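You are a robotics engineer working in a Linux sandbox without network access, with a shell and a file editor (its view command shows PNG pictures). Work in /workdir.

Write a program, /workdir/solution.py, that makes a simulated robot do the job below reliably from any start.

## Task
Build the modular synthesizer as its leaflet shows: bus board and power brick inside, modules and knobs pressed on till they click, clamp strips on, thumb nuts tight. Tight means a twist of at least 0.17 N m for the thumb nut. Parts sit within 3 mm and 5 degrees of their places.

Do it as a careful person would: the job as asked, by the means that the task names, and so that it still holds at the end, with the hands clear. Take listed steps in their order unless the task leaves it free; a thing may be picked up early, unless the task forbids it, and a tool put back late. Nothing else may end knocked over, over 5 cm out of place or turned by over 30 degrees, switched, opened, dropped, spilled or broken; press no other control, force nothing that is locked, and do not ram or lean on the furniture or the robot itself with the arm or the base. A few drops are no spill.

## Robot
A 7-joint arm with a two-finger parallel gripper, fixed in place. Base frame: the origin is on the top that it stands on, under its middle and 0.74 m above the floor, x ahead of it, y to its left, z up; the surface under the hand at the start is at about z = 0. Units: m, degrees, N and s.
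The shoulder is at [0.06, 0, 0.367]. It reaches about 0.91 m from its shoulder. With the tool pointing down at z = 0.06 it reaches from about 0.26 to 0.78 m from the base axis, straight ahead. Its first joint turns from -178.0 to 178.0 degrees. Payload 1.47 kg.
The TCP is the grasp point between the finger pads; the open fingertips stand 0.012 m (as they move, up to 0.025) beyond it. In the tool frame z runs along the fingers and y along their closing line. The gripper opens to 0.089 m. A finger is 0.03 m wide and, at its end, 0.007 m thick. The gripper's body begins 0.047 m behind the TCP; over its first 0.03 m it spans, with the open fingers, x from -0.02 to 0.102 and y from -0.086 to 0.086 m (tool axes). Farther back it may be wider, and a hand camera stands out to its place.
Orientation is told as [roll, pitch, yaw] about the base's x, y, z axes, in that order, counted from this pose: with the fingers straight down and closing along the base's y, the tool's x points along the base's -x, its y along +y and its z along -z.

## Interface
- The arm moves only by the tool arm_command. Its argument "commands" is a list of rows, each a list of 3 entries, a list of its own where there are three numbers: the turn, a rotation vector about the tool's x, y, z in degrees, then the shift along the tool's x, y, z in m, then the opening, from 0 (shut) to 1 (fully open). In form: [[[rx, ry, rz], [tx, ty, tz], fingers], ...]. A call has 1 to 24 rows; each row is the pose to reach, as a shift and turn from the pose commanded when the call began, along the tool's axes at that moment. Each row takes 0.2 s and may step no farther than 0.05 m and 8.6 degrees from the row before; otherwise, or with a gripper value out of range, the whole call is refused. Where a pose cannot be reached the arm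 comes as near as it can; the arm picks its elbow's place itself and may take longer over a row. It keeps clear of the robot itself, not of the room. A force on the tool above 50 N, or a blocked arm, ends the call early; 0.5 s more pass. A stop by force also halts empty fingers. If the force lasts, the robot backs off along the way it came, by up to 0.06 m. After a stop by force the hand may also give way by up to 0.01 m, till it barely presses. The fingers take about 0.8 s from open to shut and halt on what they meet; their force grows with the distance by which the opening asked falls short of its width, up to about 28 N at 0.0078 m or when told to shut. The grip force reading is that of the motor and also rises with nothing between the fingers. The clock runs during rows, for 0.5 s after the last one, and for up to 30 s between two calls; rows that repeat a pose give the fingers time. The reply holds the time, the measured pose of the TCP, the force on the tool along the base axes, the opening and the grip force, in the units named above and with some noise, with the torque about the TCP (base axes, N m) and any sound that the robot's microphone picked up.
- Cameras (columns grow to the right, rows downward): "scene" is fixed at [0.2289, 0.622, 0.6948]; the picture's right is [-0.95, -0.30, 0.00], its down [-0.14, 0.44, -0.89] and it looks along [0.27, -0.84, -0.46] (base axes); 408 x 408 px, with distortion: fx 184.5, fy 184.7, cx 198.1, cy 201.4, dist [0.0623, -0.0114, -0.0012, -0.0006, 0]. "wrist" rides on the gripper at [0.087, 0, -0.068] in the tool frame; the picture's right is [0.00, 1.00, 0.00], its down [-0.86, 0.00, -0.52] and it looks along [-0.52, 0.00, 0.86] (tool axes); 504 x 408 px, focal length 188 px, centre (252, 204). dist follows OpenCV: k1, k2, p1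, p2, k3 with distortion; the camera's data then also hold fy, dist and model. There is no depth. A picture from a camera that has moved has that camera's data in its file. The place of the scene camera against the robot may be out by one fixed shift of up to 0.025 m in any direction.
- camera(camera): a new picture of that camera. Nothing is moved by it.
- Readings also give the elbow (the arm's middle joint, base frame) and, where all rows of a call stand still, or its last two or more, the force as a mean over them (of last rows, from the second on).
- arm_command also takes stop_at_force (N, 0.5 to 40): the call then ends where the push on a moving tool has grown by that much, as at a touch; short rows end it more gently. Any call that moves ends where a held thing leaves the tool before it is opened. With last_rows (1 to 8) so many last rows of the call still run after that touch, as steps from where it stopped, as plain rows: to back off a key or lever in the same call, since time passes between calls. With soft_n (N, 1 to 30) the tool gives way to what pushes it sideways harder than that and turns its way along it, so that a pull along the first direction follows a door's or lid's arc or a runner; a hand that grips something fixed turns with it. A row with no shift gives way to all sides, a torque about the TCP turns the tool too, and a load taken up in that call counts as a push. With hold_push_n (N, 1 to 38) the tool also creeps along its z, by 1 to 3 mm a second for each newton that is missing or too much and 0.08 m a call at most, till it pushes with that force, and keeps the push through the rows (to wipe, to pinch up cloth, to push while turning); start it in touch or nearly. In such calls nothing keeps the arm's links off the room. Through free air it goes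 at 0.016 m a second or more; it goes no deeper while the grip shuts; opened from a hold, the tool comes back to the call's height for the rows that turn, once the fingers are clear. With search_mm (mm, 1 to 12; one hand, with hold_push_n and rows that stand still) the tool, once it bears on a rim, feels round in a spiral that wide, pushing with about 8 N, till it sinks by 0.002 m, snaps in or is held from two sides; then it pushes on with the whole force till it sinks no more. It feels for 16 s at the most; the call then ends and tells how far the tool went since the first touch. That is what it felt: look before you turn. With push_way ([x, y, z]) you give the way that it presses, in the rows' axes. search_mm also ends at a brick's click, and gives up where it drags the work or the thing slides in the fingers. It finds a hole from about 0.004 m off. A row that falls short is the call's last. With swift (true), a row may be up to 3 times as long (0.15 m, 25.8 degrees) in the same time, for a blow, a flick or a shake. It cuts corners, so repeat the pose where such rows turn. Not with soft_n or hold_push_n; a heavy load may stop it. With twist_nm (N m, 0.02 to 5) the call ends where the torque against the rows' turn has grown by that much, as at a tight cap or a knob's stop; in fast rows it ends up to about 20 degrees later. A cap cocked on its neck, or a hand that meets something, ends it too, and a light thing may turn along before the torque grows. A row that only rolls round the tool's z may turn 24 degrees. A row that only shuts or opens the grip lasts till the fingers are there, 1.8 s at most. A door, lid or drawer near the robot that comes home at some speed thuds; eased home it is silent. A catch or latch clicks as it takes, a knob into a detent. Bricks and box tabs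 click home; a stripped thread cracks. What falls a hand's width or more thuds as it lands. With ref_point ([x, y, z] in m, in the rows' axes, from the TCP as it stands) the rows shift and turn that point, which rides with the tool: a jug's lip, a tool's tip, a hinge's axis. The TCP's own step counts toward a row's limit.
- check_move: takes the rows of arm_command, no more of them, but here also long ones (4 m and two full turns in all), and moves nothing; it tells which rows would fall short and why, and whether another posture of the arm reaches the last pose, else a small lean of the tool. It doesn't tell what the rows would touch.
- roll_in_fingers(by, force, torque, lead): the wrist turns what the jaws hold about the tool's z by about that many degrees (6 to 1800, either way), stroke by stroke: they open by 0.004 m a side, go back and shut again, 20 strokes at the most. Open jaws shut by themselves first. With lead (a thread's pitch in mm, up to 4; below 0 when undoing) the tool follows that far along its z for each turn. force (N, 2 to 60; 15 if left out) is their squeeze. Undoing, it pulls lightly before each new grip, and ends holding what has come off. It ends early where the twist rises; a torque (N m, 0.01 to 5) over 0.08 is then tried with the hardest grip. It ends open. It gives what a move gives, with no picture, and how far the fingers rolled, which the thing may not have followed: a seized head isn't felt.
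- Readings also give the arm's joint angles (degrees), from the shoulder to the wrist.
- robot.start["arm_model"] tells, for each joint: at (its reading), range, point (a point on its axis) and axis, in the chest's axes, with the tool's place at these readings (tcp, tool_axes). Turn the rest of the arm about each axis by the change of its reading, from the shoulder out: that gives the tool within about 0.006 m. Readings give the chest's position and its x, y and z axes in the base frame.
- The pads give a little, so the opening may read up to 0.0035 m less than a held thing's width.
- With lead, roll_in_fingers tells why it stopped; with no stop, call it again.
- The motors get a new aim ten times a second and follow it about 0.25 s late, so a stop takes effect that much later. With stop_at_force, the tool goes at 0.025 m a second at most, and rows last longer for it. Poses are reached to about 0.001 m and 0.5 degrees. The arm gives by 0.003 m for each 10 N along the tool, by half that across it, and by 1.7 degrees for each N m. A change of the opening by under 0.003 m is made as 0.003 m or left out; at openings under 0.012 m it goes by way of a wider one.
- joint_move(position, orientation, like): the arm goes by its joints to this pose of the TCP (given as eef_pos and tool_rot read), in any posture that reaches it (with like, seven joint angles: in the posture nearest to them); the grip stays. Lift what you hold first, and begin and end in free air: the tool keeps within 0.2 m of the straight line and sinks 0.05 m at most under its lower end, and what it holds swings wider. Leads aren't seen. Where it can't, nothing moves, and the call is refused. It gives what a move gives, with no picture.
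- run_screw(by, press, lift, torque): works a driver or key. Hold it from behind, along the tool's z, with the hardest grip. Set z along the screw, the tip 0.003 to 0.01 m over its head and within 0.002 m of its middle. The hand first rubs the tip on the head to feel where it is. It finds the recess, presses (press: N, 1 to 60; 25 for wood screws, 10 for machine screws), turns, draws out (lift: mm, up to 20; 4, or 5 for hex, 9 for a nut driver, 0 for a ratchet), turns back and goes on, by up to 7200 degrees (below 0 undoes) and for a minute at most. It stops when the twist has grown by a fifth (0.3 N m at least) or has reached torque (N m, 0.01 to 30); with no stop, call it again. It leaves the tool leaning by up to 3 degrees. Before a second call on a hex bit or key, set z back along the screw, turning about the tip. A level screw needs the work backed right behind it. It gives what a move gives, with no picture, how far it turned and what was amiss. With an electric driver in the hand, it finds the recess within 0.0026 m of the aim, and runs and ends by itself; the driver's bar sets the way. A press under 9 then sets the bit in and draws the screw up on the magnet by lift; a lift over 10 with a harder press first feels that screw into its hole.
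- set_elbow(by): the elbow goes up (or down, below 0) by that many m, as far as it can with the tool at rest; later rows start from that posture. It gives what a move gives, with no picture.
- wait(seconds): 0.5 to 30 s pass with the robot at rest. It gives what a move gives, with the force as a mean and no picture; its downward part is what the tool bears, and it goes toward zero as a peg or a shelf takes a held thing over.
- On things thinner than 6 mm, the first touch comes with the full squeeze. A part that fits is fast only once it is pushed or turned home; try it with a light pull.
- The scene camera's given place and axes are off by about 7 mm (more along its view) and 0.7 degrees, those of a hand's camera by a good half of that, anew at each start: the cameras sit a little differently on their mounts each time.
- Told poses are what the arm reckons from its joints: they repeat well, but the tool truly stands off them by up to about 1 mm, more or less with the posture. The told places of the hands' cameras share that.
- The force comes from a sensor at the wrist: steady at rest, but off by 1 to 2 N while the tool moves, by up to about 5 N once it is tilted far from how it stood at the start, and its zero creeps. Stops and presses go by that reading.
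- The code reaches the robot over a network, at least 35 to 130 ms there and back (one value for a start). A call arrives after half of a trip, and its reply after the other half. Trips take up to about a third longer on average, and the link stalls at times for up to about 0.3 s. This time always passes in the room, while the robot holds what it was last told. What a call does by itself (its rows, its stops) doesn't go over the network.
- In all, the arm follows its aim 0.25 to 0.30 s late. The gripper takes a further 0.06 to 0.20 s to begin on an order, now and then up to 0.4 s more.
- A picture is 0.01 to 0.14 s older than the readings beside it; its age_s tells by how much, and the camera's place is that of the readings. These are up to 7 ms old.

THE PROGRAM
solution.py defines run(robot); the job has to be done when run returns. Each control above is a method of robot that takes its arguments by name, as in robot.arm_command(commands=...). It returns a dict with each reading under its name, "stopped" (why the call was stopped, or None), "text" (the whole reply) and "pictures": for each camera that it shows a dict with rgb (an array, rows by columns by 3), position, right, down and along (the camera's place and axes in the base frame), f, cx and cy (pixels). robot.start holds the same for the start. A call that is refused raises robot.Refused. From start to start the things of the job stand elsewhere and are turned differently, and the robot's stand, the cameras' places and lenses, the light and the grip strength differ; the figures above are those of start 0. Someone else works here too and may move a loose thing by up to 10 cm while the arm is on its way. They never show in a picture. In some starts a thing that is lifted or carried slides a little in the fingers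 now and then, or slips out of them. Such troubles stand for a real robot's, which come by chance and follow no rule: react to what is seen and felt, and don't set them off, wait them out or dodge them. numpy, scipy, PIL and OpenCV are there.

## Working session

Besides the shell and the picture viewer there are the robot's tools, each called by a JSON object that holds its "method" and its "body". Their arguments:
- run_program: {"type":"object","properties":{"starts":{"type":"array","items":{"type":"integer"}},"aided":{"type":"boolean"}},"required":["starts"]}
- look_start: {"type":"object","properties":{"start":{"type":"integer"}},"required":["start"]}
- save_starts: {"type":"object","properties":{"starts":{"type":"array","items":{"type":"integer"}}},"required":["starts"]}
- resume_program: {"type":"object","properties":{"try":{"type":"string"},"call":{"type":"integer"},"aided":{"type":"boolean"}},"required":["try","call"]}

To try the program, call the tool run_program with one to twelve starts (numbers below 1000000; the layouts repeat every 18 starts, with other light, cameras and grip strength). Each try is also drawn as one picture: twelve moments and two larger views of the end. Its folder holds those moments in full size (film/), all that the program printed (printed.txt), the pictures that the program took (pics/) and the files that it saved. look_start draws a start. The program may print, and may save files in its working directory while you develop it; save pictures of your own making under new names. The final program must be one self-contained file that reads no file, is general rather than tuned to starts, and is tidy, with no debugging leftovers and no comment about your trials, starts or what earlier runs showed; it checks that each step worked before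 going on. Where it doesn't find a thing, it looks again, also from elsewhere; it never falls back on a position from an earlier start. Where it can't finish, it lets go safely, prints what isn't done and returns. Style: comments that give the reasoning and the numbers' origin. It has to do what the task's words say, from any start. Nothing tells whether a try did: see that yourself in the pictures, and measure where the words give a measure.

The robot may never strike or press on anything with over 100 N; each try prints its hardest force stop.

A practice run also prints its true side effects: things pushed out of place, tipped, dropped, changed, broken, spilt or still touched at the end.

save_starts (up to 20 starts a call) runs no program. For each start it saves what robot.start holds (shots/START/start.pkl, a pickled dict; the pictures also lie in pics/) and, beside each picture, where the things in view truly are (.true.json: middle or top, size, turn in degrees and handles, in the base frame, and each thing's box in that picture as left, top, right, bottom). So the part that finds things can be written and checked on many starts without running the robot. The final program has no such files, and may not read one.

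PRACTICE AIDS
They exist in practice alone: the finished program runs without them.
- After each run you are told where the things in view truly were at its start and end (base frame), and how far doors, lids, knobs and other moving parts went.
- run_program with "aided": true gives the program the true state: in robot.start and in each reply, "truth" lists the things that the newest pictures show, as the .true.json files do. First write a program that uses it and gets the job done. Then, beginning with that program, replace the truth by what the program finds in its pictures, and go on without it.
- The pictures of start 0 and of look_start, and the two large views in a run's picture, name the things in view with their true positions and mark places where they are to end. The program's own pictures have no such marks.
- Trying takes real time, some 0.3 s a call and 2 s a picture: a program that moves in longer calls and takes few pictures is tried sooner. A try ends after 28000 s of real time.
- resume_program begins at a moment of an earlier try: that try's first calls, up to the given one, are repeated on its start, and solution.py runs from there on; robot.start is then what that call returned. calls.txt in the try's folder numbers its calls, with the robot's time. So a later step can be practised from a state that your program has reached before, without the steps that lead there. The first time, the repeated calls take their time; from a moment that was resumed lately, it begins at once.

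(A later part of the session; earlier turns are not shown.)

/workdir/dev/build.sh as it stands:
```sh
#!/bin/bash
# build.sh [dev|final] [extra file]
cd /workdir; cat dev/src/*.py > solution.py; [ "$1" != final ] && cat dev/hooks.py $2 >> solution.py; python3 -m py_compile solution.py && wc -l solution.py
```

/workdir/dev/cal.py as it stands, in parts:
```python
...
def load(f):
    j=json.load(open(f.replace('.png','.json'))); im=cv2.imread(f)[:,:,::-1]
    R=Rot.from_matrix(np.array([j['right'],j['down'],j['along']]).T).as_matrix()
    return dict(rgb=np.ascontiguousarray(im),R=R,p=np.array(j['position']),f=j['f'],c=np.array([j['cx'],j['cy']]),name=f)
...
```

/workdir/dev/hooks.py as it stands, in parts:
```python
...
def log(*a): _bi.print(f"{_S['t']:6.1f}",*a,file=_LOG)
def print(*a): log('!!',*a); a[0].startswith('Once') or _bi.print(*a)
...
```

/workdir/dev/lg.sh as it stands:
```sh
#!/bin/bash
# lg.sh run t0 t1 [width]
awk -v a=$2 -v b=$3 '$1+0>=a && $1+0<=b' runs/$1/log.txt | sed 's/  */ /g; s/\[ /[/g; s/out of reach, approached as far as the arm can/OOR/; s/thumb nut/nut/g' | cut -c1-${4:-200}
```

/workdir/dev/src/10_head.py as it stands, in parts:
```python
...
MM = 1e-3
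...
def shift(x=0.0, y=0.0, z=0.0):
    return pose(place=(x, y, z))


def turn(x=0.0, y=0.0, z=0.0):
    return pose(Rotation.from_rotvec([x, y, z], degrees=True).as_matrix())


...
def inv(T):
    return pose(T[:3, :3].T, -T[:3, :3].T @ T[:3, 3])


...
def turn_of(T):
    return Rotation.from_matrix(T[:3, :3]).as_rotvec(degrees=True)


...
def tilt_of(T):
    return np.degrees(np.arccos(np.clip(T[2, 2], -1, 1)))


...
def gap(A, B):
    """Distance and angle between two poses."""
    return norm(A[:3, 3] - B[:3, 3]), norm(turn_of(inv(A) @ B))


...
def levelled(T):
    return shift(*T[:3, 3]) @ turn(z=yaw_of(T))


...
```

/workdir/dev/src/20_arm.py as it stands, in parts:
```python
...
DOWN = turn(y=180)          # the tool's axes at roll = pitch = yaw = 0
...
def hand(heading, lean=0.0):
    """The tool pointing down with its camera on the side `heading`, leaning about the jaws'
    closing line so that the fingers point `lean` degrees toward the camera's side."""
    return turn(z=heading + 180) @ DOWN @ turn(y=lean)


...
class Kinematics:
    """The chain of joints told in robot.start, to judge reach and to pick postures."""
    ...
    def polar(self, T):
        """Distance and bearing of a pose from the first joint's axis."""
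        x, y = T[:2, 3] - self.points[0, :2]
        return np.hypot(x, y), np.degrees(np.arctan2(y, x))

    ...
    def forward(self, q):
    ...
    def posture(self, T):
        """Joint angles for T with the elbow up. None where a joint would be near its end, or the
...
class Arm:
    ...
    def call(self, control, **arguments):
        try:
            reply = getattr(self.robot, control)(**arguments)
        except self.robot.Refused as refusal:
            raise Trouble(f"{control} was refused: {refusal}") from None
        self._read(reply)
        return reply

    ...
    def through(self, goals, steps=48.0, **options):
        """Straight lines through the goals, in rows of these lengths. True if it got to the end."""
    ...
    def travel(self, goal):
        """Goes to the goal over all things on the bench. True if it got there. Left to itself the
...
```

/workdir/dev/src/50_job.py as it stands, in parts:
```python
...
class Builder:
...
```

```bash
cd /workdir; dev/lg.sh 034_start116 1037 1070 420 | head -30; grep -a '!!' runs/034_start116/log.txt | tail -18 | cut -c1-100
```

```text
1037.4 #405 arm_1 [-80.8 -33.4 119.7 y-150.0] F [-0.1, 0.0, 0.1] w 0.0 [-18 44 -54 114 49 48 -39] 
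1037.4 === done knob [-81. -33. 52.] real 1566 cpu 112
1037.4 === install knob [-81. 33. 52.] real 1566 cpu 112
1038.5 #406 arm_1 [-81.2 -33.1 163.1 y-150.0 T0.3] F [0.1, -0.2, 0.1] w 0.0 [-15 39 -59 115 44 51 -36] 
1040.9 #407 join0 [200.3 21.7 162.8 y-25.3] F [0.0, 0.0, 0.2] w 0.0 [-56 -27 2 173 1 33 -118] 
1042.4 #408 arm_4 [202.0 20.8 95.0 y-25.5] F [-0.2, 0.0, 0.3] w 0.0 [-56 -5 2 174 0 11 -117] 
1042.4 #409 v88 locate
1042.4 confirm kno False 9 [0.94, 0.18] [250.1 0.1 3.5 y-88.4] moved [0. 0.]
1042.4 note kno0.96[250.9 -2.9 4.3 y-88.4] kno0.94[195.5 -54.0 4.3 y-88.4] kno0.91[301.3 -7.1 2.3 y-88.4] kno0.86[246.3 -57.9 5.1 y-88.4] kno0.83[296.5 -62.6 3.7 y-88.4]
1048.9 #410 arm_19 [230.2 -13.8 95.7 y-131.8 T0.3] F [-0.1, 0.2, 0.3] w 0.0 [-68 -5 29 173 13 11 -9] 
1048.9 #411 v89 locate
1048.9 confirm kno True 88 [0.23, 0.97] [196.4 -52.0 5.0 y-88.4] moved [2.3 0. ]
1048.9 take kno tool on part [-1.4 0.0 31.7 y-0.0 T10.0] open 30 tool [276.2 -203.2 35.7 y-105.0 T10.0]
1054.5 #412 arm_17 [203.2 -53.6 68.5 y166.4 T9.6] F [-0.7, -0.1, 0.2] w 30.0 [-174 -14 139 166 -5 0 76] 
1054.5 #413 v90 take
1054.5 confirm kno True 89 [0.22, 0.9] [198.5 -52.3 5.0 y166.6] moved [2.2 0. ]
1059.5 #414 arm_10 [200.1 -53.0 36.8 y166.4 T9.8] F [-0.7, -0.1, 0.1] w 30.0 [-138 -47 125 154 95 28 6] 
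1061.0 #415 arm_2 [200.2 -52.9 36.9 y166.4 T9.8] F [-0.7, -0.1, 0.2] w 19.2 [-138 -47 125 154 95 28 6] 
1062.1 #416 arm_20 [200.8 -52.3 94.6 y166.4 T9.8] F [-0.8, 0.0, -0.2] w 19.2 [-123 -38 106 160 74 28 20] OOR: row 2 (row 2: the arm would meet the robot's body; short by 0.026 m and 0.0 degrees)
1063.0 #417 arm_2 [200.6 -52.5 94.5 y166.4 T9.8] F [-0.8, -0.1, 0.0] w 19.2 [-123 -38 106 160 74 28 20] OOR: row 1 (row 1: the arm would meet the robot's body; short by 0.04 m and 0.0 degrees)
1063.9 #418 arm_19 [200.7 -52.5 95.7 y166.4 T9.8] F [-0.8, 0.0, -0.1] w 19.2 [-122 -38 105 160 74 28 20] OOR: row 1 (row 1: the arm would meet the robot's body; short by 0.025 m and 0.0 degrees)
1065.4 #419 arm_4 [200.7 -52.5 95.7 y166.4 T9.8] F [-0.8, -0.2, -0.2] w 19.2 [-122 -38 105 160 74 28 20] 
1066.2 #420 arm_19 [200.7 -52.5 95.7 y166.4 T9.8] F [-0.8, -0.1, -0.2] w 19.2 [-122 -38 105 160 74 28 20] OOR: row 1 (row 1: the arm would meet the robot's body; short by 0.025 m and 0.0 degrees)
1067.1 #421 arm_2 [200.7 -52.5 95.7 y166.4 T9.8] F [-0.8, -0.1, -0.1] w 19.2 [-122 -38 105 160 74 28 20] OOR: row 1 (row 1: the arm would meet the robot's body; short by 0.039 m and 0.0 degrees)
1068.0 #422 arm_19 [200.7 -52.5 95.7 y166.4 T9.8] F [-0.6, -0.1, -0.1] w 19.2 [-122 -38 105 160 74 28 20] OOR: row 1 (row 1: the arm would meet the robot's body; short by 0.025 m and 0.0 degrees)
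1069.5 #423 arm_4 [200.7 -52.5 95.7 y166.4 T9.8] F [-0.5, 0.0, -0.1] w 19.2 [-122 -38 105 160 74 28 20] 
 305.2 !! Once more: the white module slipped out of the fingers.
 852.8 !! Once more: the thumb nut is not where it was.
1085.8 !! Once more: the knob could not be brought over its seat.
1103.9 !! Once more: there is no free spot.
1122.0 !! Once more: there is no free spot.
1140.2 !! Once more: there is no free spot.
1158.3 !! Once more: there is no free spot.
1176.7 !! Once more: there is no free spot.
1194.7 !! Once more: there is no free spot.
1213.0 !! Once more: there is no free spot.
1231.2 !! Once more: there is no free spot.
1249.1 !! Once more: there is no free spot.
1267.2 !! Once more: there is no free spot.
1285.3 !! Once more: there is no free spot.
1303.5 !! Once more: there is no free spot.
1321.6 !! Once more: there is no free spot.
1321.6 !! Stopped: the knob could not be fitted.
1353.3 !! Not fitted: knob, knob, knob, knob, knob, knob
```

```bash
cd /workdir; cat > /tmp/res.py <<'E'
def run(robot):
    B=Builder(robot); arm=B.arm; arm.opening=0 if arm.width<25 else arm.width
    log(arm.joints, robot.start['elbow'], arm.kin.posture(arm.tool))
    T=arm.tool
    for by in (0.3,0.3):
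        r=arm.call('set_elbow',by=by); log(r['text'].replace('\n',' | ')[:900]); log(gap(T,arm.tool))
    log(arm.through([shift(z=100)@arm.aim]*2))
    log(arm.travel(shift(220,-400,150)@hand(-60)))
E
dev/build.sh dev /tmp/res.py
```

```text
1913 solution.py
```

{"method": "resume_program", "body": {"try": "034_start116", "call": 415}}

```text
start 116: the program ran to its end; ended at 1069 s after 7 calls; force stops 0; side effects: synth knob0 is still touched; picture: runs/035_start116/film.png
truly, at the start (base frame, m): synthesizer case middle [0.22, -0.4, 0.034], turned 90.0 degrees; bus board middle [0.472, -0.314, 0.012], turned 111.0 degrees; power brick middle [0.359, -0.62, 0.013], turned 90.0 degrees; clamp strip middle [0.389, -0.414, 0.022], turned 91.0 degrees; clamp strip middle [0.342, -0.415, 0.022], turned 91.0 degrees; red oscillator module middle [0.36, -0.696, 0.026], turned 90.0 degrees; blue filter module middle [0.218, -0.695, 0.026], turned 90.0 degrees; yellow envelope module middle [0.214, -0.608, 0.026], turned 102.0 degrees; white mixer module middle [0.359, -0.772, 0.026], turned 90.0 degrees; green delay module middle [0.217, -0.771, 0.026], turned 90.0 degrees; thumb nut middle [0.167, -0.191, 0.011], turned 84.0 degrees; thumb nut middle [0.172, -0.142, 0.011], turned 84.0 degrees; thumb nut middle [0.177, -0.092, 0.011], turned 84.0 degrees; thumb nut middle [0.182, -0.042, 0.011], turned 84.0 degrees; encoder knob middle [0.276, -0.203, 0.013], turned 84.0 degrees; encoder knob middle [0.281, -0.153, 0.013], turned 84.0 degrees
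truly, at the end (base frame, m): synthesizer case middle [0.219, -0.399, 0.034], turned 89.0 degrees; clamp strip middle [0.161, -0.399, 0.053], turned 89.0 degrees; clamp strip middle [0.277, -0.4, 0.053], turned 89.0 degrees; red oscillator module middle [0.218, -0.48, 0.05], turned 89.0 degrees; blue filter module middle [0.218, -0.439, 0.05], turned 89.0 degrees; yellow envelope module middle [0.219, -0.399, 0.05], turned 89.0 degrees; white mixer module middle [0.22, -0.317, 0.05], turned 89.0 degrees; green delay module middle [0.219, -0.358, 0.05], turned 89.0 degrees; thumb nut middle [0.275, -0.521, 0.064], turned 7.0 degrees; thumb nut middle [0.159, -0.52, 0.064], turned 24.0 degrees; thumb nut middle [0.278, -0.277, 0.064], turned -7.0 degrees; thumb nut middle [0.162, -0.276, 0.064], turned 23.0 degrees; encoder knob middle [0.278, -0.203, 0.08], turned 85.0 degrees; encoder knob middle [0.227, -0.147, 0.013], turned 84.0 degrees; encoder knob middle [0.287, -0.103, 0.013], turned 84.0 degrees; encoder knob middle [0.292, -0.053, 0.013], turned 84.0 degrees
```

```bash
cd /workdir; cut -c1-900 runs/035_start116/log.txt | sed 's/  */ /g'
```

```text
 0.0 [-138. -47.2 124.9 153.6 95.3 27.5 5.6] [0.264, 0.1248, 0.5439] [-41.84 21.05 -8.36 153.35 -87.07 5.23 142.51]
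1062.5 #1 set_0 [277.4 -200.5 35.8 y-105.2 T9.8] F [-0.8, -0.2, 0.0] w 19.2 [-172 -29 154 154 85 2 5] out of reach, approached as far as the arm can: row 1
1062.5 time_s: 1062.5 | eef_pos: [0.2774, -0.2005, 0.0358] | tool_rot: [0.0, 9.8, 74.8] | ft_force: [-0.8, -0.2, 0.0] | moment: [0.05, -0.13, 0.05] | width: 0.0192 | finger_force: 27.4 | joint angles: [-171.7, -28.9, 154.0, 153.5, 85.3, 2.4, 5.1] | elbow: [0.244, 0.0039, 0.601] | out of reach, approached as far as the arm can: row 1 | chest position: [-0.0002, -0.0001, 0.367] | chest axes: [[1.0, 0.0, 0.0], [0.0, 1.0, 0.0], [0.0, 0.0, 1.0]]
1062.5 (np.float64(0.3316624790355061), np.float64(0.14142134726243144))
1063.4 #2 set_0 [277.1 -200.4 35.6 y-105.2 T9.9] F [-0.8, 0.0, -0.1] w 19.2 [-172 -29 154 154 85 2 5] out of reach, approached as far as the arm can: row 1
1063.4 time_s: 1063.4 | eef_pos: [0.2771, -0.2004, 0.0356] | tool_rot: [0.1, 9.9, 74.8] | ft_force: [-0.8, 0.0, -0.1] | moment: [0.02, -0.12, 0.04] | width: 0.0192 | finger_force: 27.8 | joint angles: [-171.5, -29.0, 153.9, 153.5, 85.4, 2.5, 5.1] | elbow: [0.2452, 0.0041, 0.6002] | out of reach, approached as far as the arm can: row 1 | chest position: [-0.0002, -0.0001, 0.367] | chest axes: [[1.0, 0.0, 0.0], [0.0, 1.0, 0.0], [0.0, 0.0, 1.0]]
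1063.4 (np.float64(0.29999999999999716), np.float64(0.0))
1065.7 #3 arm_4 [277.1 -200.2 103.0 y-105.3 T9.9] F [-0.8, 0.0, -0.1] w 19.2 [-115 -59 99 160 83 49 16] out of reach, approached as far as the arm can: row 3 (row 3: the arm would meet the robot's body; short by 0.033 m and 0.0 degrees)
1065.7 False
1066.5 #4 arm_2 [277.1 -200.5 102.9 y-105.3 T9.9] F [-0.7, 0.3, -0.1] w 19.2 [-115 -59 99 160 83 49 16] out of reach, approached as far as the arm can: row 1 (row 1: the arm would meet the robot's body; short by 0.031 m and 0.0 degrees)
1067.4 #5 arm_10 [277.1 -200.5 102.9 y-105.3 T9.9] F [-0.6, 0.2, 0.1] w 19.2 [-115 -59 99 160 83 49 16] out of reach, approached as far as the arm can: row 1 (row 1: the arm would meet the robot's body; short by 0.012 m and 0.0 degrees)
1068.3 #6 arm_2 [277.1 -200.5 102.9 y-105.3 T9.9] F [-0.3, 0.0, 0.0] w 19.2 [-115 -59 99 160 83 49 16] out of reach, approached as far as the arm can: row 1 (row 1: the arm would meet the robot's body; short by 0.031 m and 0.0 degrees)
1069.1 #7 arm_10 [277.1 -200.5 102.9 y-105.3 T9.9] F [-0.7, 0.1, -0.2] w 19.2 [-115 -59 99 160 83 49 16] out of reach, approached as far as the arm can: row 1 (row 1: the arm would meet the robot's body; short by 0.012 m and 0.0 degrees)
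1069.1 False
```

```bash
cd /workdir; cat > dev/k2.py <<'E'
exec(open('/workdir/dev/vt.py').read())
import re
d=pickle.load(open('/workdir/shots/0/start.pkl','rb')); kin=Kinematics(d); R=[]; N=0
for f in sorted(sum((glob.glob(f'/workdir/runs/{p}*/log.txt') for p in sys.argv[1:]),[])):
    prev=None
    for l in open(f,errors='ignore'):
        m=re.search(r'#\d+ (\S+) .* w (\S+) \[([^\]]*)\](.*)',l)
        if m:
            q=np.array(m.group(3).split(),float); N+=1
            if prev is not None and abs(q[2])>75 and abs(prev[2])<=75:
                T=kin.forward(np.radians(q))[0]; P=kin.forward(np.radians(prev))[0]; u=kin.posture(T)
                print(f[14:26],l.split()[0],m.group(1),'w',m.group(2),prev.astype(int).tolist(),'->',q.astype(int).tolist(),'plan',None if u is None else u.round().astype(int).tolist(),'r',round(kin.polar(T)[0]),'z',round(T[2,3]),'T',round(tilt_of(T@DOWN)),'gap',round(gap(T,P)[0]))
            prev=q
print(N)
E
python3 dev/k2.py 027 033 034 | cut -c1-220 | tail -50
```

```text
027_start102 530.4 arm_1 w 0.0 [-128, 12, 60, 159, -36, 18, -123] -> [-172, 14, 106, 160, -31, 28, -127] plan [-60, -5, 0, 161, -1, 24, -148] r 308 z 133 T 1 gap 38
027_start103 1233.4 arm_7 w 28.9 [58, -20, -68, 172, -31, 20, -40] -> [112, -16, -128, 170, -36, 4, -71] plan [11, 7, 1, 166, 65, 11, -142] r 249 z 67 T 11 gap 49
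027_start104 829.7 arm_2 w 31.9 [9, 13, -47, 158, 38, 16, 109] -> [29, -3, -78, 161, -8, 19, 142] plan [-47, -1, 0, 161, 1, 19, 136] r 316 z 118 T 1 gap 33
027_start105 388.6 arm_1 w 0.0 [-90, 17, 69, 148, -33, 30, -127] -> [-107, 13, 88, 148, -24, 34, -134] plan [-16, 0, 0, 149, 0, 31, -151] r 371 z 160 T 0 gap 30
027_start105 828.4 arm_1 w 32.0 [48, 13, -50, 149, 25, 25, 171] -> [89, 10, -93, 149, 19, 33, 175] plan None r 368 z 161 T 0 gap 46
027_start109 871.5 arm_1 w 31.9 [50, 13, -51, 148, 25, 26, 170] -> [88, 9, -92, 148, 17, 34, 176] plan None r 371 z 164 T 1 gap 45
027_start110 19.1 arm_12 w 88.8 [-62, 26, 42, 130, -32, 34, 23] -> [-95, 18, 76, 141, -29, 38, -48] plan [-17, 4, 0, 142, 0, 34, -69] r 404 z 168 T 0 gap 73
027_start110 25.2 arm_1 w 88.8 [-91, 37, 70, 138, -57, 43, -110] -> [-97, 35, 78, 139, -51, 46, -113] plan [-17, 7, 0, 143, 0, 31, -150] r 402 z 150 T 0 gap 28
027_start112 1024.3 arm_6 w 34.7 [-9, -42, -68, 165, -44, 62, 34] -> [40, -34, -108, 143, -36, 66, 25] plan [-65, 10, 0, 145, -3, 55, -3] r 258 z 119 T 30 gap 65
027_start112 1069.9 arm_6 w 32.3 [-23, -70, -45, 170, -44, 77, 36] -> [18, -34, -88, 149, -32, 71, 28] plan [-68, -2, 0, 151, 0, 62, -1] r 226 z 158 T 30 gap 78
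033_start113 1055.4 arm_7 w 30.0 [57, -21, -69, 173, -36, 20, -38] -> [110, -16, -129, 170, -47, 5, -63] plan [12, 6, 1, 167, 64, 10, -142] r 241 z 66 T 9 gap 49
033_start115 321.1 arm_1 w 0.0 [8, 12, -60, 159, 34, 18, 96] -> [56, 11, -109, 160, 24, 26, 104] plan [-58, -4, 0, 161, 0, 24, 121] r 312 z 132 T 0 gap 38
033_start117 1123.3 arm_15 w 30.0 [-39, -2, 48, 169, 6, 12, -4] -> [-130, -17, 148, 161, 10, 0, 54] plan [7, 14, -5, 156, -62, 7, 108] r 328 z 67 T 10 gap 63
033_start122 333.2 arm_1 w 0.0 [8, 12, -59, 159, 34, 18, 96] -> [56, 12, -109, 160, 26, 26, 102] plan [-59, -5, 0, 161, -1, 23, 121] r 314 z 135 T 0 gap 40
034_start116 361.1 arm_20 w 21.9 [-132, 36, 28, 126, -38, 27, -71] -> [-149, 15, 82, 151, -31, 30, -129] plan [-63, 1, 0, 152, 0, 26, -151] r 358 z 140 T 1 gap 302
034_start116 377.3 arm_1 w 0.0 [-142, 15, 74, 150, -30, 29, -132] -> [-164, 14, 98, 150, -26, 35, -135] plan [-63, -3, 0, 151, -1, 32, -153] r 359 z 163 T 1 gap 30
034_start116 852.8 arm_23 w 34.8 [-48, -3, -3, 173, -2, 10, 132] -> [22, -7, -92, 175, 25, 9, -20] plan [-61, 1, -1, 172, 53, 14, -39] r 215 z 73 T 11 gap 68
034_start116 1054.5 arm_17 w 30.0 [-68, -5, 29, 173, 13, 11, -9] -> [-174, -14, 139, 166, -5, 0, 76] plan [-46, 11, -3, 160, -65, 8, 121] r 296 z 69 T 10 gap 53
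034_start123 1192.5 arm_1 w 0.0 [-98, 14, 72, 151, -31, 28, 17] -> [-123, 14, 99, 151, -26, 34, 13] plan [-21, -3, 0, 152, -1, 31, -6] r 356 z 161 T 0 gap 33
034_start125 1313.0 arm_1 w 0.0 [-101, 15, 75, 152, -33, 28, 20] -> [-124, 17, 99, 151, -30, 35, 18] plan [-21, -4, 0, 152, 0, 31, -4] r 356 z 163 T 0 gap 37
034_start128 26.6 arm_12 w 88.8 [-62, 25, 43, 131, -32, 34, 23] -> [-97, 18, 78, 141, -29, 39, -48] plan [-18, 3, 0, 142, 0, 35, -69] r 402 z 171 T 0 gap 70
034_start128 36.5 arm_1 w 88.8 [-92, 38, 70, 139, -57, 43, -110] -> [-98, 35, 79, 140, -52, 46, -113] plan [-17, 6, 0, 144, -1, 30, -150] r 397 z 149 T 0 gap 33
034_start128 1258.4 arm_17 w 30.0 [-31, -6, 54, 172, 22, 13, -14] -> [-112, -16, 142, 165, 19, 0, 58] plan [13, 12, -3, 159, -67, 8, 122] r 298 z 67 T 10 gap 57
034_start128 1286.7 arm_1 w 0.0 [-78, 11, 54, 159, -33, 17, 23] -> [-126, 14, 103, 160, -31, 26, 21] plan [-16, -4, 0, 161, 1, 22, -2] r 313 z 132 T 1 gap 39
034_start130 598.1 arm_10 w 34.8 [-50, 0, 10, 173, 14, 26, -30] -> [112, -12, -159, 180, -5, -3, -15] plan [-24, 13, 3, 172, 81, 7, -75] r 161 z 39 T 9 gap 32
12920
```

```bash
cd /workdir; cat > /tmp/res.py <<'E'
def run(robot):
    B=Builder(robot); arm=B.arm; arm.opening=0
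    T=arm.tool; b=arm.kin.polar(T)[1]
    def chk(name,*G):
        rows=[]
        for g in G:
            s=inv(T)@g; rows.append([turn_of(s).tolist(),(s[:3,3]*MM).tolist(),0.0])
        r=robot.check_move(commands=rows); log(name,{k:v for k,v in r.items() if k not in('pictures','text')} if name=='up' else '',r['text'][:330].replace('\n',' | '))
    chk('up',shift(z=80)@T)
    for a in (0,45,-45,90,-90):
        for d in (30,70):
            chk(f'{a} {d}',shift(*(d*turn(z=b+a)[:2,0]),80)@T)
    for a in (-60,60): chk(f'roll{a}',shift(z=80)@T@turn(z=a))
    chk('level',shift(z=80)@levelled(T@DOWN)@DOWN)
    for out in (50,100):
        log(arm.through([shift(*(out*turn(z=b)[:2,0]),80)@T],stop_at_force=4))
E
dev/build.sh dev /tmp/res.py
```

```text
1921 solution.py
```

{"method": "resume_program", "body": {"try": "034_start116", "call": 417}}

```text
start 116: the program ran to its end; ended at 1072 s after 16 calls; force stops 0; side effects: synth knob0 is still touched; picture: runs/036_start116/film.png
truly, at the start (base frame, m): synthesizer case middle [0.22, -0.4, 0.034], turned 90.0 degrees; bus board middle [0.472, -0.314, 0.012], turned 111.0 degrees; power brick middle [0.359, -0.62, 0.013], turned 90.0 degrees; clamp strip middle [0.389, -0.414, 0.022], turned 91.0 degrees; clamp strip middle [0.342, -0.415, 0.022], turned 91.0 degrees; red oscillator module middle [0.36, -0.696, 0.026], turned 90.0 degrees; blue filter module middle [0.218, -0.695, 0.026], turned 90.0 degrees; yellow envelope module middle [0.214, -0.608, 0.026], turned 102.0 degrees; white mixer module middle [0.359, -0.772, 0.026], turned 90.0 degrees; green delay module middle [0.217, -0.771, 0.026], turned 90.0 degrees; thumb nut middle [0.167, -0.191, 0.011], turned 84.0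 degrees; thumb nut middle [0.172, -0.142, 0.011], turned 84.0 degrees; thumb nut middle [0.177, -0.092, 0.011], turned 84.0 degrees; thumb nut middle [0.182, -0.042, 0.011], turned 84.0 degrees; encoder knob middle [0.276, -0.203, 0.013], turned 84.0 degrees; encoder knob middle [0.281, -0.153, 0.013], turned 84.0 degrees
truly, at the end (base frame, m): synthesizer case middle [0.219, -0.399, 0.034], turned 89.0 degrees; clamp strip middle [0.161, -0.399, 0.053], turned 89.0 degrees; clamp strip middle [0.277, -0.4, 0.053], turned 89.0 degrees; red oscillator module middle [0.218, -0.48, 0.05], turned 89.0 degrees; blue filter module middle [0.218, -0.439, 0.05], turned 89.0 degrees; yellow envelope module middle [0.219, -0.399, 0.05], turned 89.0 degrees; white mixer module middle [0.22, -0.317, 0.05], turned 89.0 degrees; green delay module middle [0.219, -0.358, 0.05], turned 89.0 degrees; thumb nut middle [0.275, -0.521, 0.064], turned 7.0 degrees; thumb nut middle [0.159, -0.52, 0.064], turned 24.0 degrees; thumb nut middle [0.278, -0.277, 0.064], turned -7.0 degrees; thumb nut middle [0.162, -0.276, 0.064], turned 23.0 degrees; encoder knob middle [0.351, -0.27, 0.15], turned 85.0 degrees; encoder knob middle [0.281, -0.153, 0.013], turned 84.0 degrees; encoder knob middle [0.227, -0.147, 0.013], turned 84.0 degrees; encoder knob middle [0.287, -0.103, 0.013], turned 84.0 degrees
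```

```bash
cd /workdir; cut -c1-520 runs/036_start116/log.txt | sed 's/  */ /g'
```

```text
 0.0 up {'stopped': None, 'would fall short': "row 1 (row 1: the arm would meet the robot's body; short by 0.08 m and 0.0 degrees; another posture of the arm reaches the last pose)"} would fall short: row 1 (row 1: the arm would meet the robot's body; short by 0.08 m and 0.0 degrees; another posture of the arm reaches the last pose)
 0.0 0 30 every row is in reach
 0.0 0 70 every row is in reach
 0.0 45 30 every row is in reach
 0.0 45 70 every row is in reach
 0.0 -45 30 every row is in reach
 0.0 -45 70 every row is in reach
 0.0 90 30 would fall short: row 1 (row 1: the arm would meet the robot's body; short by 0.085 m and 0.0 degrees; another posture of the arm reaches the last pose)
 0.0 90 70 would fall short: row 1 (row 1: the arm would meet the robot's body; short by 0.105 m and 0.0 degrees; another posture of the arm reaches the last pose)
 0.0 -90 30 would fall short: row 1 (row 1: the arm would meet the robot's body; short by 0.085 m and 0.0 degrees; another posture of the arm reaches the last pose)
 0.0 -90 70 would fall short: row 1 (row 1: the arm would meet the robot's body; short by 0.106 m and 0.0 degrees; another posture of the arm reaches the last pose)
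 0.0 roll-60 would fall short: row 1 (row 1: the arm would meet the robot's body; short by 0.072 m and 54.0 degrees; another posture of the arm reaches the last pose)
 0.0 roll60 would fall short: row 1 (row 1: the arm would meet the robot's body; short by 0.072 m and 54.0 degrees; another posture of the arm reaches the last pose)
 0.0 level every row is in reach
1069.0 #1 arm_2 [313.1 -234.9 174.1 y-105.2 T9.9] F [-0.7, -0.1, 0.0] w 19.2 [-114 -44 83 153 54 44 29] 
1069.0 True
1071.7 #2 arm_2 [350.3 -268.0 173.2 y-105.2 T9.8] F [-0.7, 0.0, 0.0] w 19.2 [-128 -42 92 144 52 43 30] 
1071.7 True
```

```bash
cd /workdir; dev/lg.sh 034_start130 580 690 190 | grep -v 'case True' | head -44; dev/lg.sh 034_start130 1170 1330 150 | grep -v 'case True\| arm_\|join\| v[0-9]' | head
```

```text
 580.9 #237 roll0 [-122.1 58.0 88.5 y-137.4] F [0.8, 0.2, 0.2] w 36.0 [-59 29 -18 125 18 29 -43] fingers rolled: 1.0 | strokes: 2 | stopped: the twist at the wrist rose to the torque asked f
 581.9 #238 arm_2 [-122.1 58.0 88.4 y-137.4] F [0.9, 0.4, 0.0] w 32.0 [-59 29 -18 125 18 29 -43] 
 583.0 #239 arm_2 [-121.2 58.3 120.3 y-137.4] F [0.8, 0.4, 0.0] w 32.0 [-57 24 -20 126 16 33 -41] 
 583.0 #240 v63 tighten
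 583.0 sits nut True 0.91 [-0.2 -0.0 0.0 y0.0]
 583.0 === done nut [-122. 58. 58.] real 892 cpu 90
 583.0 === install nut [122. -58. 58.] real 892 cpu 90
 588.2 #241 arm_20 [198.3 19.3 88.8 y-4.4 T14.7] F [0.6, 0.4, 0.2] w 32.0 [-41 -2 -4 168 -6 29 -125] 
 588.2 #242 v64 locate
 588.2 confirm thu True 9 [0.83, 0.73] [258.1 24.0 8.0 y-86.9 T25.8] moved [7.2 12.5]
 588.2 take thu tool on part [6.6 -0.0 32.3 y-0.0 T39.0] open 34 tool [190.7 -93.7 41.7 y-23.1 T18.4]
 593.0 #243 arm_17 [247.9 28.3 70.6 y-112.5 T18.4] F [0.8, 0.4, 0.4] w 34.8 [-50 0 10 173 14 26 -30] 
 593.0 #244 v65 take
 593.0 confirm thu True 64 [0.71, 0.52] [255.7 23.1 5.8 y-122.0 T33.1] moved [3.4 9.8]
 598.1 #245 arm_10 [257.4 35.3 36.8 y-116.8 T9.5] F [0.7, 0.4, 0.5] w 34.8 [112 -12 -159 180 -5 -3 -15] 
 599.6 #246 arm_2 [257.5 35.3 36.8 y-116.8 T9.5] F [0.7, 0.4, 0.4] w 24.8 [112 -12 -159 180 -5 -3 -15] 
 603.8 #247 arm_13 [116.2 -61.3 118.7 y-149.9 T39.0] F [0.8, 0.5, 0.0] w 24.8 [82 -37 -131 122 -18 73 27] 
 603.8 #248 v66 aim_at
 603.8 load nut [0.26, 0.41] [-1.05 0.1 -1.28] [0.04 0.24 0. ]
 606.5 #249 arm_12 [116.3 -61.3 103.3 y-149.9 T39.1] F [0.2, 0.2, 0.6] w 24.8 [84 -38 -134 123 -19 71 27] stopped in row 7: TOUCH
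 606.5 lowered True off [-0.28 0.26 9.02]
 623.7 #250 arm_4 hold_p=8 search=4 [119.6 -68.5 96.1 y-154.3 T39.4] F [0.5, 0.6, 7.1] w 23.6 [83 -41 -133 122 -19 70 31] the tool went since the first touch: [0.007, 0.0033, -0.0072]
 625.6 #251 arm_2 [119.6 -68.6 96.1 y-154.3 T39.5] F [0.7, 0.4, 0.2] w 28.7 [83 -41 -133 122 -19 70 31] 
 626.6 #252 arm_2 [102.1 -75.8 118.8 y-154.2 T39.4] F [0.6, 0.4, 0.2] w 28.7 [82 -40 -132 118 -18 74 30] 
 626.6 #253 v67 bring
 627.8 #254 arm_1 [102.7 -75.6 166.6 y-153.6 T39.4] F [0.5, 0.5, 0.5] w 28.7 [79 -34 -127 118 -14 80 29] 
 631.2 #255 join0 [159.2 -22.0 161.9 y-134.8] F [0.9, 0.4, 0.2] w 28.7 [-46 -21 0 169 0 32 0] 
 632.4 #256 arm_3 [158.2 -21.6 155.0 y-134.8 T0.5] F [0.9, 0.3, -0.1] w 28.7 [-46 -20 0 170 0 30 0] 
 632.4 #257 v68 sits
 637.1 #258 arm_18 [145.6 -101.5 154.3 y119.2] F [0.9, 0.2, 0.1] w 28.7 [-57 -6 20 157 4 29 111] 
 637.1 #259 v69 sits
 637.1 sits nut False 0.13 [-0.1 2.2 0.2 y0.0]
 637.1 !! Once more: the nut is not seen in its seat.
 641.8 #260 arm_18 [145.1 -43.9 249.0 y-134.4] F [0.9, 0.2, -0.2] w 28.7 [-44 -32 -1 159 -1 52 1] 
 641.8 #261 v70 locate
 641.8 confirm thu False [0.0] [123.9 -66.3 65.4 y-154.6 T0.6] moved [0. 0.]
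 641.8 note thu0.80[208.5 26.1 3.2 y-89.4] thu0.80[161.3 -65.9 5.6 y-89.9 T19.7]
 650.3 #262 arm_6 [167.2 -62.4 114.8 y-128.9 T30.3] F [0.7, 0.4, 0.4] w 28.7 [-40 14 0 139 0 57 0] 
 650.3 #263 v71 locate
 650.3 confirm thu False 70 [0.8, 0.36] [161.3 -65.9 5.6 y-89.9 T19.7] moved [0. 0.]
 650.3 note thu0.84[208.4 27.3 3.1 y-89.4] thu0.79[161.8 -65.3 1.0 y-89.4]
 664.4 #264 arm_9 [194.0 -26.1 97.9 y-129.2] F [0.8, 0.6, 0.2] w 28.7 [-39 -6 0 175 0 12 0] 
 664.4 #265 v72 locate
 664.4 confirm thu True 71 [0.58, 0.56] [163.2 -64.1 0.3 y-89.4] moved [2. 0.]
1189.7 #423 roll0 [-122.3 -58.0 89.1 y-111.0] F [0.1, 0.3, -0.3] w 36.0 [-53 32 -12 117 12 32 -52] fingers rolled: 1.0 | strokes: 2 | stopped: the twi
1191.8 sits nut True 0.68 [-0.4 -1.2 -0.1 y0.0]
1191.8 === done nut [-122. -58. 58.] real 1702 cpu 174
1194.4 review nut True 0.72 [0.2 -0.1 -0.0 y0.0]
1194.4 review nut True 0.67 [-0.2 -0.0 -0.0 y0.0]
1194.4 review nut True 0.79 [-0.2 -0.2 -0.0 y0.0]
1194.4 review nut True 0.66 [0.3 0.1 -0.0 y-0.0]
1194.4 === install knob [-81. -33. 52.] real 1705 cpu 175
1201.1 confirm kno True 9 [0.57, 0.88] [258.9 -30.8 3.7 y-89.4] moved [2.4 0. ]
1201.1 take kno tool on part [1.4 -0.0 31.7 y-0.0 T10.0] open 30 tool [251.5 -91.3 35.7 y-30.0 T10.0]
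```

```bash
cd /workdir; ls; wc -l dev/src/*.py; cat dev/build.sh; cat dev/src/10_head.py dev/src/20_arm.py
```

```text
__pycache__
dev
pics
runs
shots
solution.py
start0
v
  122 dev/src/10_head.py
  230 dev/src/20_arm.py
  434 dev/src/30_vision.py
  200 dev/src/40_parts.py
  377 dev/src/45_scene.py
  464 dev/src/50_job.py
 1827 total
#!/bin/bash
# build.sh [dev|final] [extra file]
cd /workdir; cat dev/src/*.py > solution.py; [ "$1" != final ] && cat dev/hooks.py $2 >> solution.py; python3 -m py_compile solution.py && wc -l solution.py
"""Builds the modular synthesizer in the order of its leaflet.

All finding is done with the hand camera: wire models of the things are matched to the edges in
its pictures. Each part is looked at from two sides, taken, looked at again in the hand together
with the case, lowered till it touches, and checked by its height and by one more picture."""
from collections import namedtuple
from contextlib import suppress
from copy import copy
from itertools import chain, islice, product

import cv2
import numpy as np
from scipy.optimize import least_squares
from scipy.spatial.transform import Rotation

MM = 1e-3
UP = np.array([0.0, 0.0, 1.0])


class Trouble(Exception):
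    """A step did not work out; the caller may look again and repeat it."""


# ----------------------------------------------------------------------------------------------
# Poses are 4 x 4 matrices, blocks are pairs of corners. Lengths are in mm, angles in degrees.
# ----------------------------------------------------------------------------------------------

def pose(axes=np.eye(3), place=(0, 0, 0)):
    T = np.eye(4)
    T[:3, :3], T[:3, 3] = axes, place
    return T


def shift(x=0.0, y=0.0, z=0.0):
    return pose(place=(x, y, z))


def turn(x=0.0, y=0.0, z=0.0):
    return pose(Rotation.from_rotvec([x, y, z], degrees=True).as_matrix())


def nudge(change):
    return shift(*change[:3]) @ turn(*change[3:])


def inv(T):
    return pose(T[:3, :3].T, -T[:3, :3].T @ T[:3, 3])


def apply(T, points):
    return np.asarray(points, float) @ T[:3, :3].T + T[:3, 3]


def turn_of(T):
    return Rotation.from_matrix(T[:3, :3]).as_rotvec(degrees=True)


def yaw_of(T):
    return np.degrees(np.arctan2(T[1, 0], T[0, 0]))


def tilt_of(T):
    return np.degrees(np.arccos(np.clip(T[2, 2], -1, 1)))


def wrap(angle):
    return (angle + 180) % 360 - 180


def norm(v):
    return np.linalg.norm(v, axis=-1)


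def unit(v):
    return v / np.maximum(norm(v), 1e-9)[..., None]


def gap(A, B):
    """Distance and angle between two poses."""
    return norm(A[:3, 3] - B[:3, 3]), norm(turn_of(inv(A) @ B))


def at_height(T, z):
    return shift(z=z - T[2, 3]) @ T


def levelled(T):
    return shift(*T[:3, 3]) @ turn(z=yaw_of(T))


def grounded(T):
    return at_height(levelled(T), 0)


def box(x, y, z):
    """A block as its least and greatest corner. A single number stands for plus and minus that."""
    return np.array([(-v, v) if np.isscalar(v) else sorted(v) for v in (x, y, z)], float).T


def lowest(T, blocks):
    return T[2, 3] + (blocks * T[2, :3]).min(1).sum(1).min()


def blocked(eye, points, blocks):
    """Which points lie behind one of the blocks, seen from the eye."""
    if not len(blocks):
        return np.zeros(len(points), bool)
    ray = (points - eye)[:, None, None, :]
    t = (np.asarray(blocks) - eye) / np.where(np.abs(ray) < 1e-9, 1e-9, ray)
    enter, leave = t.min(2).max(2), t.max(2).min(2)
    return ((enter < leave) & (enter < 1) & (leave > 0)).any(1)


def clearance(A, blocks_a, B, blocks_b):
    """The room between two sets of blocks, by separating axes; below zero where they overlap."""
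    T = inv(A) @ B
    R = T[:3, :3]
    axes = np.r_[np.eye(3), R.T, np.cross(np.eye(3)[:, None], R.T[None]).reshape(9, 3)]
    axes = unit(axes[norm(axes) > 0.01])
    between = apply(T, blocks_b.mean(1))[None] - blocks_a.mean(1)[:, None]
    reach = (np.ptp(blocks_a, axis=1) @ np.abs(axes).T)[:, None] + np.ptp(blocks_b, axis=1) @ np.abs(axes @ R).T
    return (np.abs(between @ axes.T) - reach / 2).max(2).min()


# ----------------------------------------------------------------------------------------------
# The arm
# ----------------------------------------------------------------------------------------------

DOWN = turn(y=180)          # the tool's axes at roll = pitch = yaw = 0
FULL_OPENING = 89.0
FINGER_HALF_WIDTH = 15.0
TRAVEL_HEIGHT = 88.0        # the highest thing on the way is a nut just set on its stud, 77 mm
STAND = np.array([box((-150, 132), 146, (0, 102)), box((-10, 130), 70, (0, 450))])      # and the column on it


def tip_reach(width):
    """How far the fingertips stand beyond the TCP: they swing on 55 mm links, from 12 mm
    when open to 25 mm when nearly shut."""
    return np.sqrt(55.0 ** 2 - (width / 2 - 9.0) ** 2) - 30.0


def hand(heading, lean=0.0):
    """The tool pointing down with its camera on the side `heading`, leaning about the jaws'
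    closing line so that the fingers point `lean` degrees toward the camera's side."""
    return turn(z=heading + 180) @ DOWN @ turn(y=lean)


def gripper_blocks(width):
    """The gripper's bulk in the tool frame. A finger is 7 mm thick at its end and gains 0.3 mm for
    each mm up to its knuckle. The last block is the camera with its bracket."""
    tip, half = tip_reach(width), width / 2
    blocks = [box(39, 60, (-260, -47))]
    for side in (-1, 1):
        for start, end, thickness in ((0, 7, 9), (7, 16, 11.5), (16, 36, 17), (36, 50, 26), (50, 85, 42)):
            blocks.append(box(FINGER_HALF_WIDTH, (side * half, side * (half + thickness)), (tip - end, tip - start)))
    return np.array(blocks + [box((39, 102), 45, (-100, -47))])


class Kinematics:
    """The chain of joints told in robot.start, to judge reach and to pick postures."""

    def __init__(self, start):
        model = start["arm_model"]
        chest = pose(np.array(start["chest axes"]).T, np.array(start["chest position"]) / MM)
        self.zero = np.radians(model["at"])
        self.limits = np.radians(model["range"])
        self.points = apply(chest, np.array(model["point"]) / MM)
        self.axes = unit(np.array(model["axis"]) @ chest[:3, :3].T)
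        axes = Rotation.from_matrix(np.array(model["tool_axes"]).T).as_matrix()
        self.tool = chest @ pose(axes, np.array(model["tcp"]) / MM)

    def polar(self, T):
        """Distance and bearing of a pose from the first joint's axis."""
        x, y = T[:2, 3] - self.points[0, :2]
        return np.hypot(x, y), np.degrees(np.arctan2(y, x))

    def roll(self, T):
        """About the last joint's angle at T; it is zero with the camera on the outer side."""
        return wrap(self.polar(T)[1] - yaw_of(T))

    def forward(self, q):
        T, points, axes = np.eye(4), [], []
        turns = Rotation.from_rotvec(self.axes * (q - self.zero)[:, None]).as_matrix()
        for R, point, axis in zip(turns, self.points, self.axes):
            points.append(apply(T, point))
            axes.append(T[:3, :3] @ axis)
            T = T @ pose(R, point - R @ point)
        return T @ self.tool, np.array(points), np.array(axes)

    def posture(self, T):
        """Joint angles for T with the elbow up. None where a joint would be near its end, or the
        wrist, which is some 80 mm thick, below the travel height."""
        low, high = self.limits[:, 0] + np.radians(6), self.limits[:, 1] - np.radians(6)
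        low[3] = np.radians(14)     # straighter than this the elbow gains under 5 mm and locks up
        low[4], high[4] = np.radians([-95, 95])     # the wrist cannot flip over on a straight way
        q = np.radians([self.polar(T)[1], 15, 0, 110, 0, 55, self.roll(T)])
        mobility = np.array([1, 1, 0.3, 1, 1, 1, 1])    # joint 3 would swing the elbow sideways
        lever = 300.0                                    # mm per radian, to weigh turns with shifts
        for _ in range(30):
            tool, points, axes = self.forward(q)
            error = np.r_[T[:3, 3] - tool[:3, 3], lever * np.radians(turn_of(T @ inv(tool)))]
            if norm(error) < 0.3:
                return np.degrees(q) if points[5, 2] > TRAVEL_HEIGHT + 40 else None
            J = np.r_[np.cross(axes, tool[:3, 3] - points).T, lever * axes.T] * mobility
            step = mobility * (J.T @ np.linalg.solve(J @ J.T + 25 * np.eye(6), error))
            q = np.clip(q + step * min(1, 0.3 / np.abs(step).max()), low, high)
        return None

    def reaches(self, T):
        """The arm refuses poses in which its gripper, reckoned some 145 mm wide, meets its stand."""
        return clearance(T, gripper_blocks(62), np.eye(4), STAND) > 0 and self.posture(T) is not None

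    def raised(self, T, by):
        """T higher up, and moved toward the middle of the arm's reach as far as that takes."""
        distance, bearing = self.polar(T)
        way = turn(z=bearing)[:2, 0] * np.sign(450 - distance)
        options = [shift(*aside * way, by) @ T for aside in range(0, 90, 10)]
        return next(filter(self.reaches, options), options[0])


class Arm:
    """Moves the tool to poses in the base frame and keeps the newest readings."""

    def __init__(self, robot):
        self.robot = robot
        self.kin = Kinematics(robot.start)
        self.opening = FULL_OPENING
        self.load = None        # what is held: a Thing whose pose is in the tool frame
        self.clicks = 0
        self.short = False      # whether the last rows fell short for want of reach
        self._read(robot.start)

    def _read(self, reply):
        axes = Rotation.from_euler("xyz", reply["tool_rot"], degrees=True).as_matrix()
        self.tool = pose(axes, np.array(reply["eef_pos"]) / MM) @ DOWN
        self.aim = self.tool
        self.width = reply["width"] / MM
        self.force = np.array(reply["ft_force"])
        self.joints = np.array(reply["joint angles"])
        self.stopped = bool(reply["stopped"])
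        self.clicks += any(word in str(reply.get("heard")) for word in ("snap", "click"))

    def call(self, control, **arguments):
        try:
            reply = getattr(self.robot, control)(**arguments)
        except self.robot.Refused as refusal:
            raise Trouble(f"{control} was refused: {refusal}") from None
        self._read(reply)
        return reply

    def send(self, poses, **options):
        """Rows count from the pose last commanded. That is not told and the readings scatter
        round it by some 0.3 mm, so it is carried along here and only eased toward them."""
        steps = [inv(self.aim) @ T for T in poses]
        rows = [[turn_of(step).round(4).tolist(), (step[:3, 3] * MM).round(6).tolist(),
                 float(min(self.opening / FULL_OPENING, 1))] for step in steps]
        self.call("arm_command", commands=rows, **options)
        distance, angle = gap(self.tool, poses[-1])
        arrived = distance < 2.5 and angle < 1.5 and not self.stopped
        self.short = not (arrived or self.stopped or "hold_push_n" in options)
        if arrived and "hold_push_n" not in options:
            error = inv(poses[-1]) @ self.tool
            self.aim = poses[-1] @ nudge(0.25 * np.r_[error[:3, 3], turn_of(error)])
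        return arrived

    def through(self, goals, steps=48.0, **options):
        """Straight lines through the goals, in rows of these lengths. True if it got to the end."""
        poses = [self.aim]
        for goal, step in zip(goals, np.broadcast_to(steps, len(goals))):
            start = poses[-1]
            way = inv(start) @ goal
            count = int(max(norm(way[:3, 3]) / step, norm(turn_of(way)) / 8.0)) + 1
            poses += [start @ nudge(np.r_[way[:3, 3], turn_of(way)] * (k + 1) / count) for k in range(count)]
        return all(self.send(poses[k:k + 24], **options) for k in range(1, len(poses), 24))

    def grip(self, opening):
        self.opening = opening
        self.send([self.aim] * 2)

    def roll(self, angle, opening, **options):
        """Sets the grip, then turns the tool about its own axis. True if it went all the way."""
        self.opening = opening
        return self.send([self.aim @ turn(z=part) for part in np.linspace(0, angle, 9)], **options)

    def lower(self, goal, feel, beyond):
        """Comes straight down on the goal and up to `beyond` past it. True if it touched. Over the
        last `feel` mm it goes at 10 mm/s, so that the stop's lag of 0.25 s adds under 10 N."""
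        feel = min(feel, max(self.aim[2, 3] - goal[2, 3], 0))
        self.through([at_height(goal, self.aim[2, 3]), shift(z=feel) @ goal, shift(z=-beyond) @ goal],
                     (48, 48, 2), stop_at_force=4)
        return self.stopped

    def headroom(self, T):
        """How high over the table the hand and its load are at the pose T."""
        low = lowest(T, gripper_blocks(self.opening))
        return min(low, lowest(T @ self.load.pose, self.load.shape.bulk)) if self.load else low

    def overhead(self, T, height=TRAVEL_HEIGHT):
        """T raised, if need be, till the hand and its load are this high over the table."""
        missing = height - self.headroom(T)
        return self.kin.raised(T, missing) if missing > 1 else T

    def glide(self, goal):
        """Up, across and down to the goal. The way across follows a blend of the two postures,
        so the wrist turns the way round that it can go. True if it got there."""
        start, end = self.overhead(self.aim), self.overhead(goal)
        first, last = self.kin.posture(start), self.kin.posture(end)
        if last is None:
            raise Trouble("a pose is out of reach")
        first = self.joints if first is None else first
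        count = int(max(gap(start, end)[0] / 38, np.abs(last - first).max() / 15)) + 1
        way = [start] if gap(start, self.aim)[0] > 1 else []
        for s in np.arange(1, count) / count:
            T = self.kin.forward(np.radians(first + s * (last - first)))[0]
            way.append(at_height(T, start[2, 3] + s * (end[2, 3] - start[2, 3])))
        return self.through(way + [end, goal, goal])

    def swing(self, goal):
        """Goes by the joints into the elbow-up posture at the goal, high above the table."""
        posture = self.kin.posture(goal)
        if posture is None:
            raise Trouble("a pose is out of reach")
        angles = Rotation.from_matrix((goal @ DOWN)[:3, :3]).as_euler("xyz", degrees=True)
        self.call("joint_move", position=(goal[:3, 3] * MM).tolist(), orientation=angles.tolist(),
                  like=posture.tolist())

    def hop(self, goal):
        """Swings over the goal. On such a way the tool may sink by 50 mm, and a long load dips."""
        height = TRAVEL_HEIGHT + 50 + (self.load.shape.radius / 3 if self.load else 0)
        self.through([self.overhead(self.aim, height)])
        if not self.stopped and self.headroom(self.tool) > height - 25:
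            with suppress(Trouble):
                self.swing(self.overhead(goal, height))

    def travel(self, goal):
        """Goes to the goal over all things on the bench. True if it got there. Left to itself the
        elbow drifts sideways, down toward the bench or into a joint's end, and close to the column
        the forearm then meets it. A hop sets that right; a load goes on one only if the arm fell short."""
        upright = self.kin.posture(self.aim)
        drifted = upright is None or np.abs(upright - self.joints)[[0, 2, 4]].max() > 40
        cramped = self.kin.polar(goal)[0] < 170
        far = gap(self.aim, goal)[0] > (30 if cramped else 100)
        first = drifted and self.short or (drifted or cramped) and far and not self.load
        self.stopped = False
        for by_joints in (first, True):
            if by_joints:
                self.hop(goal)
            if not self.stopped and self.glide(goal):
                return True
            if self.stopped:
                break
        return False
```

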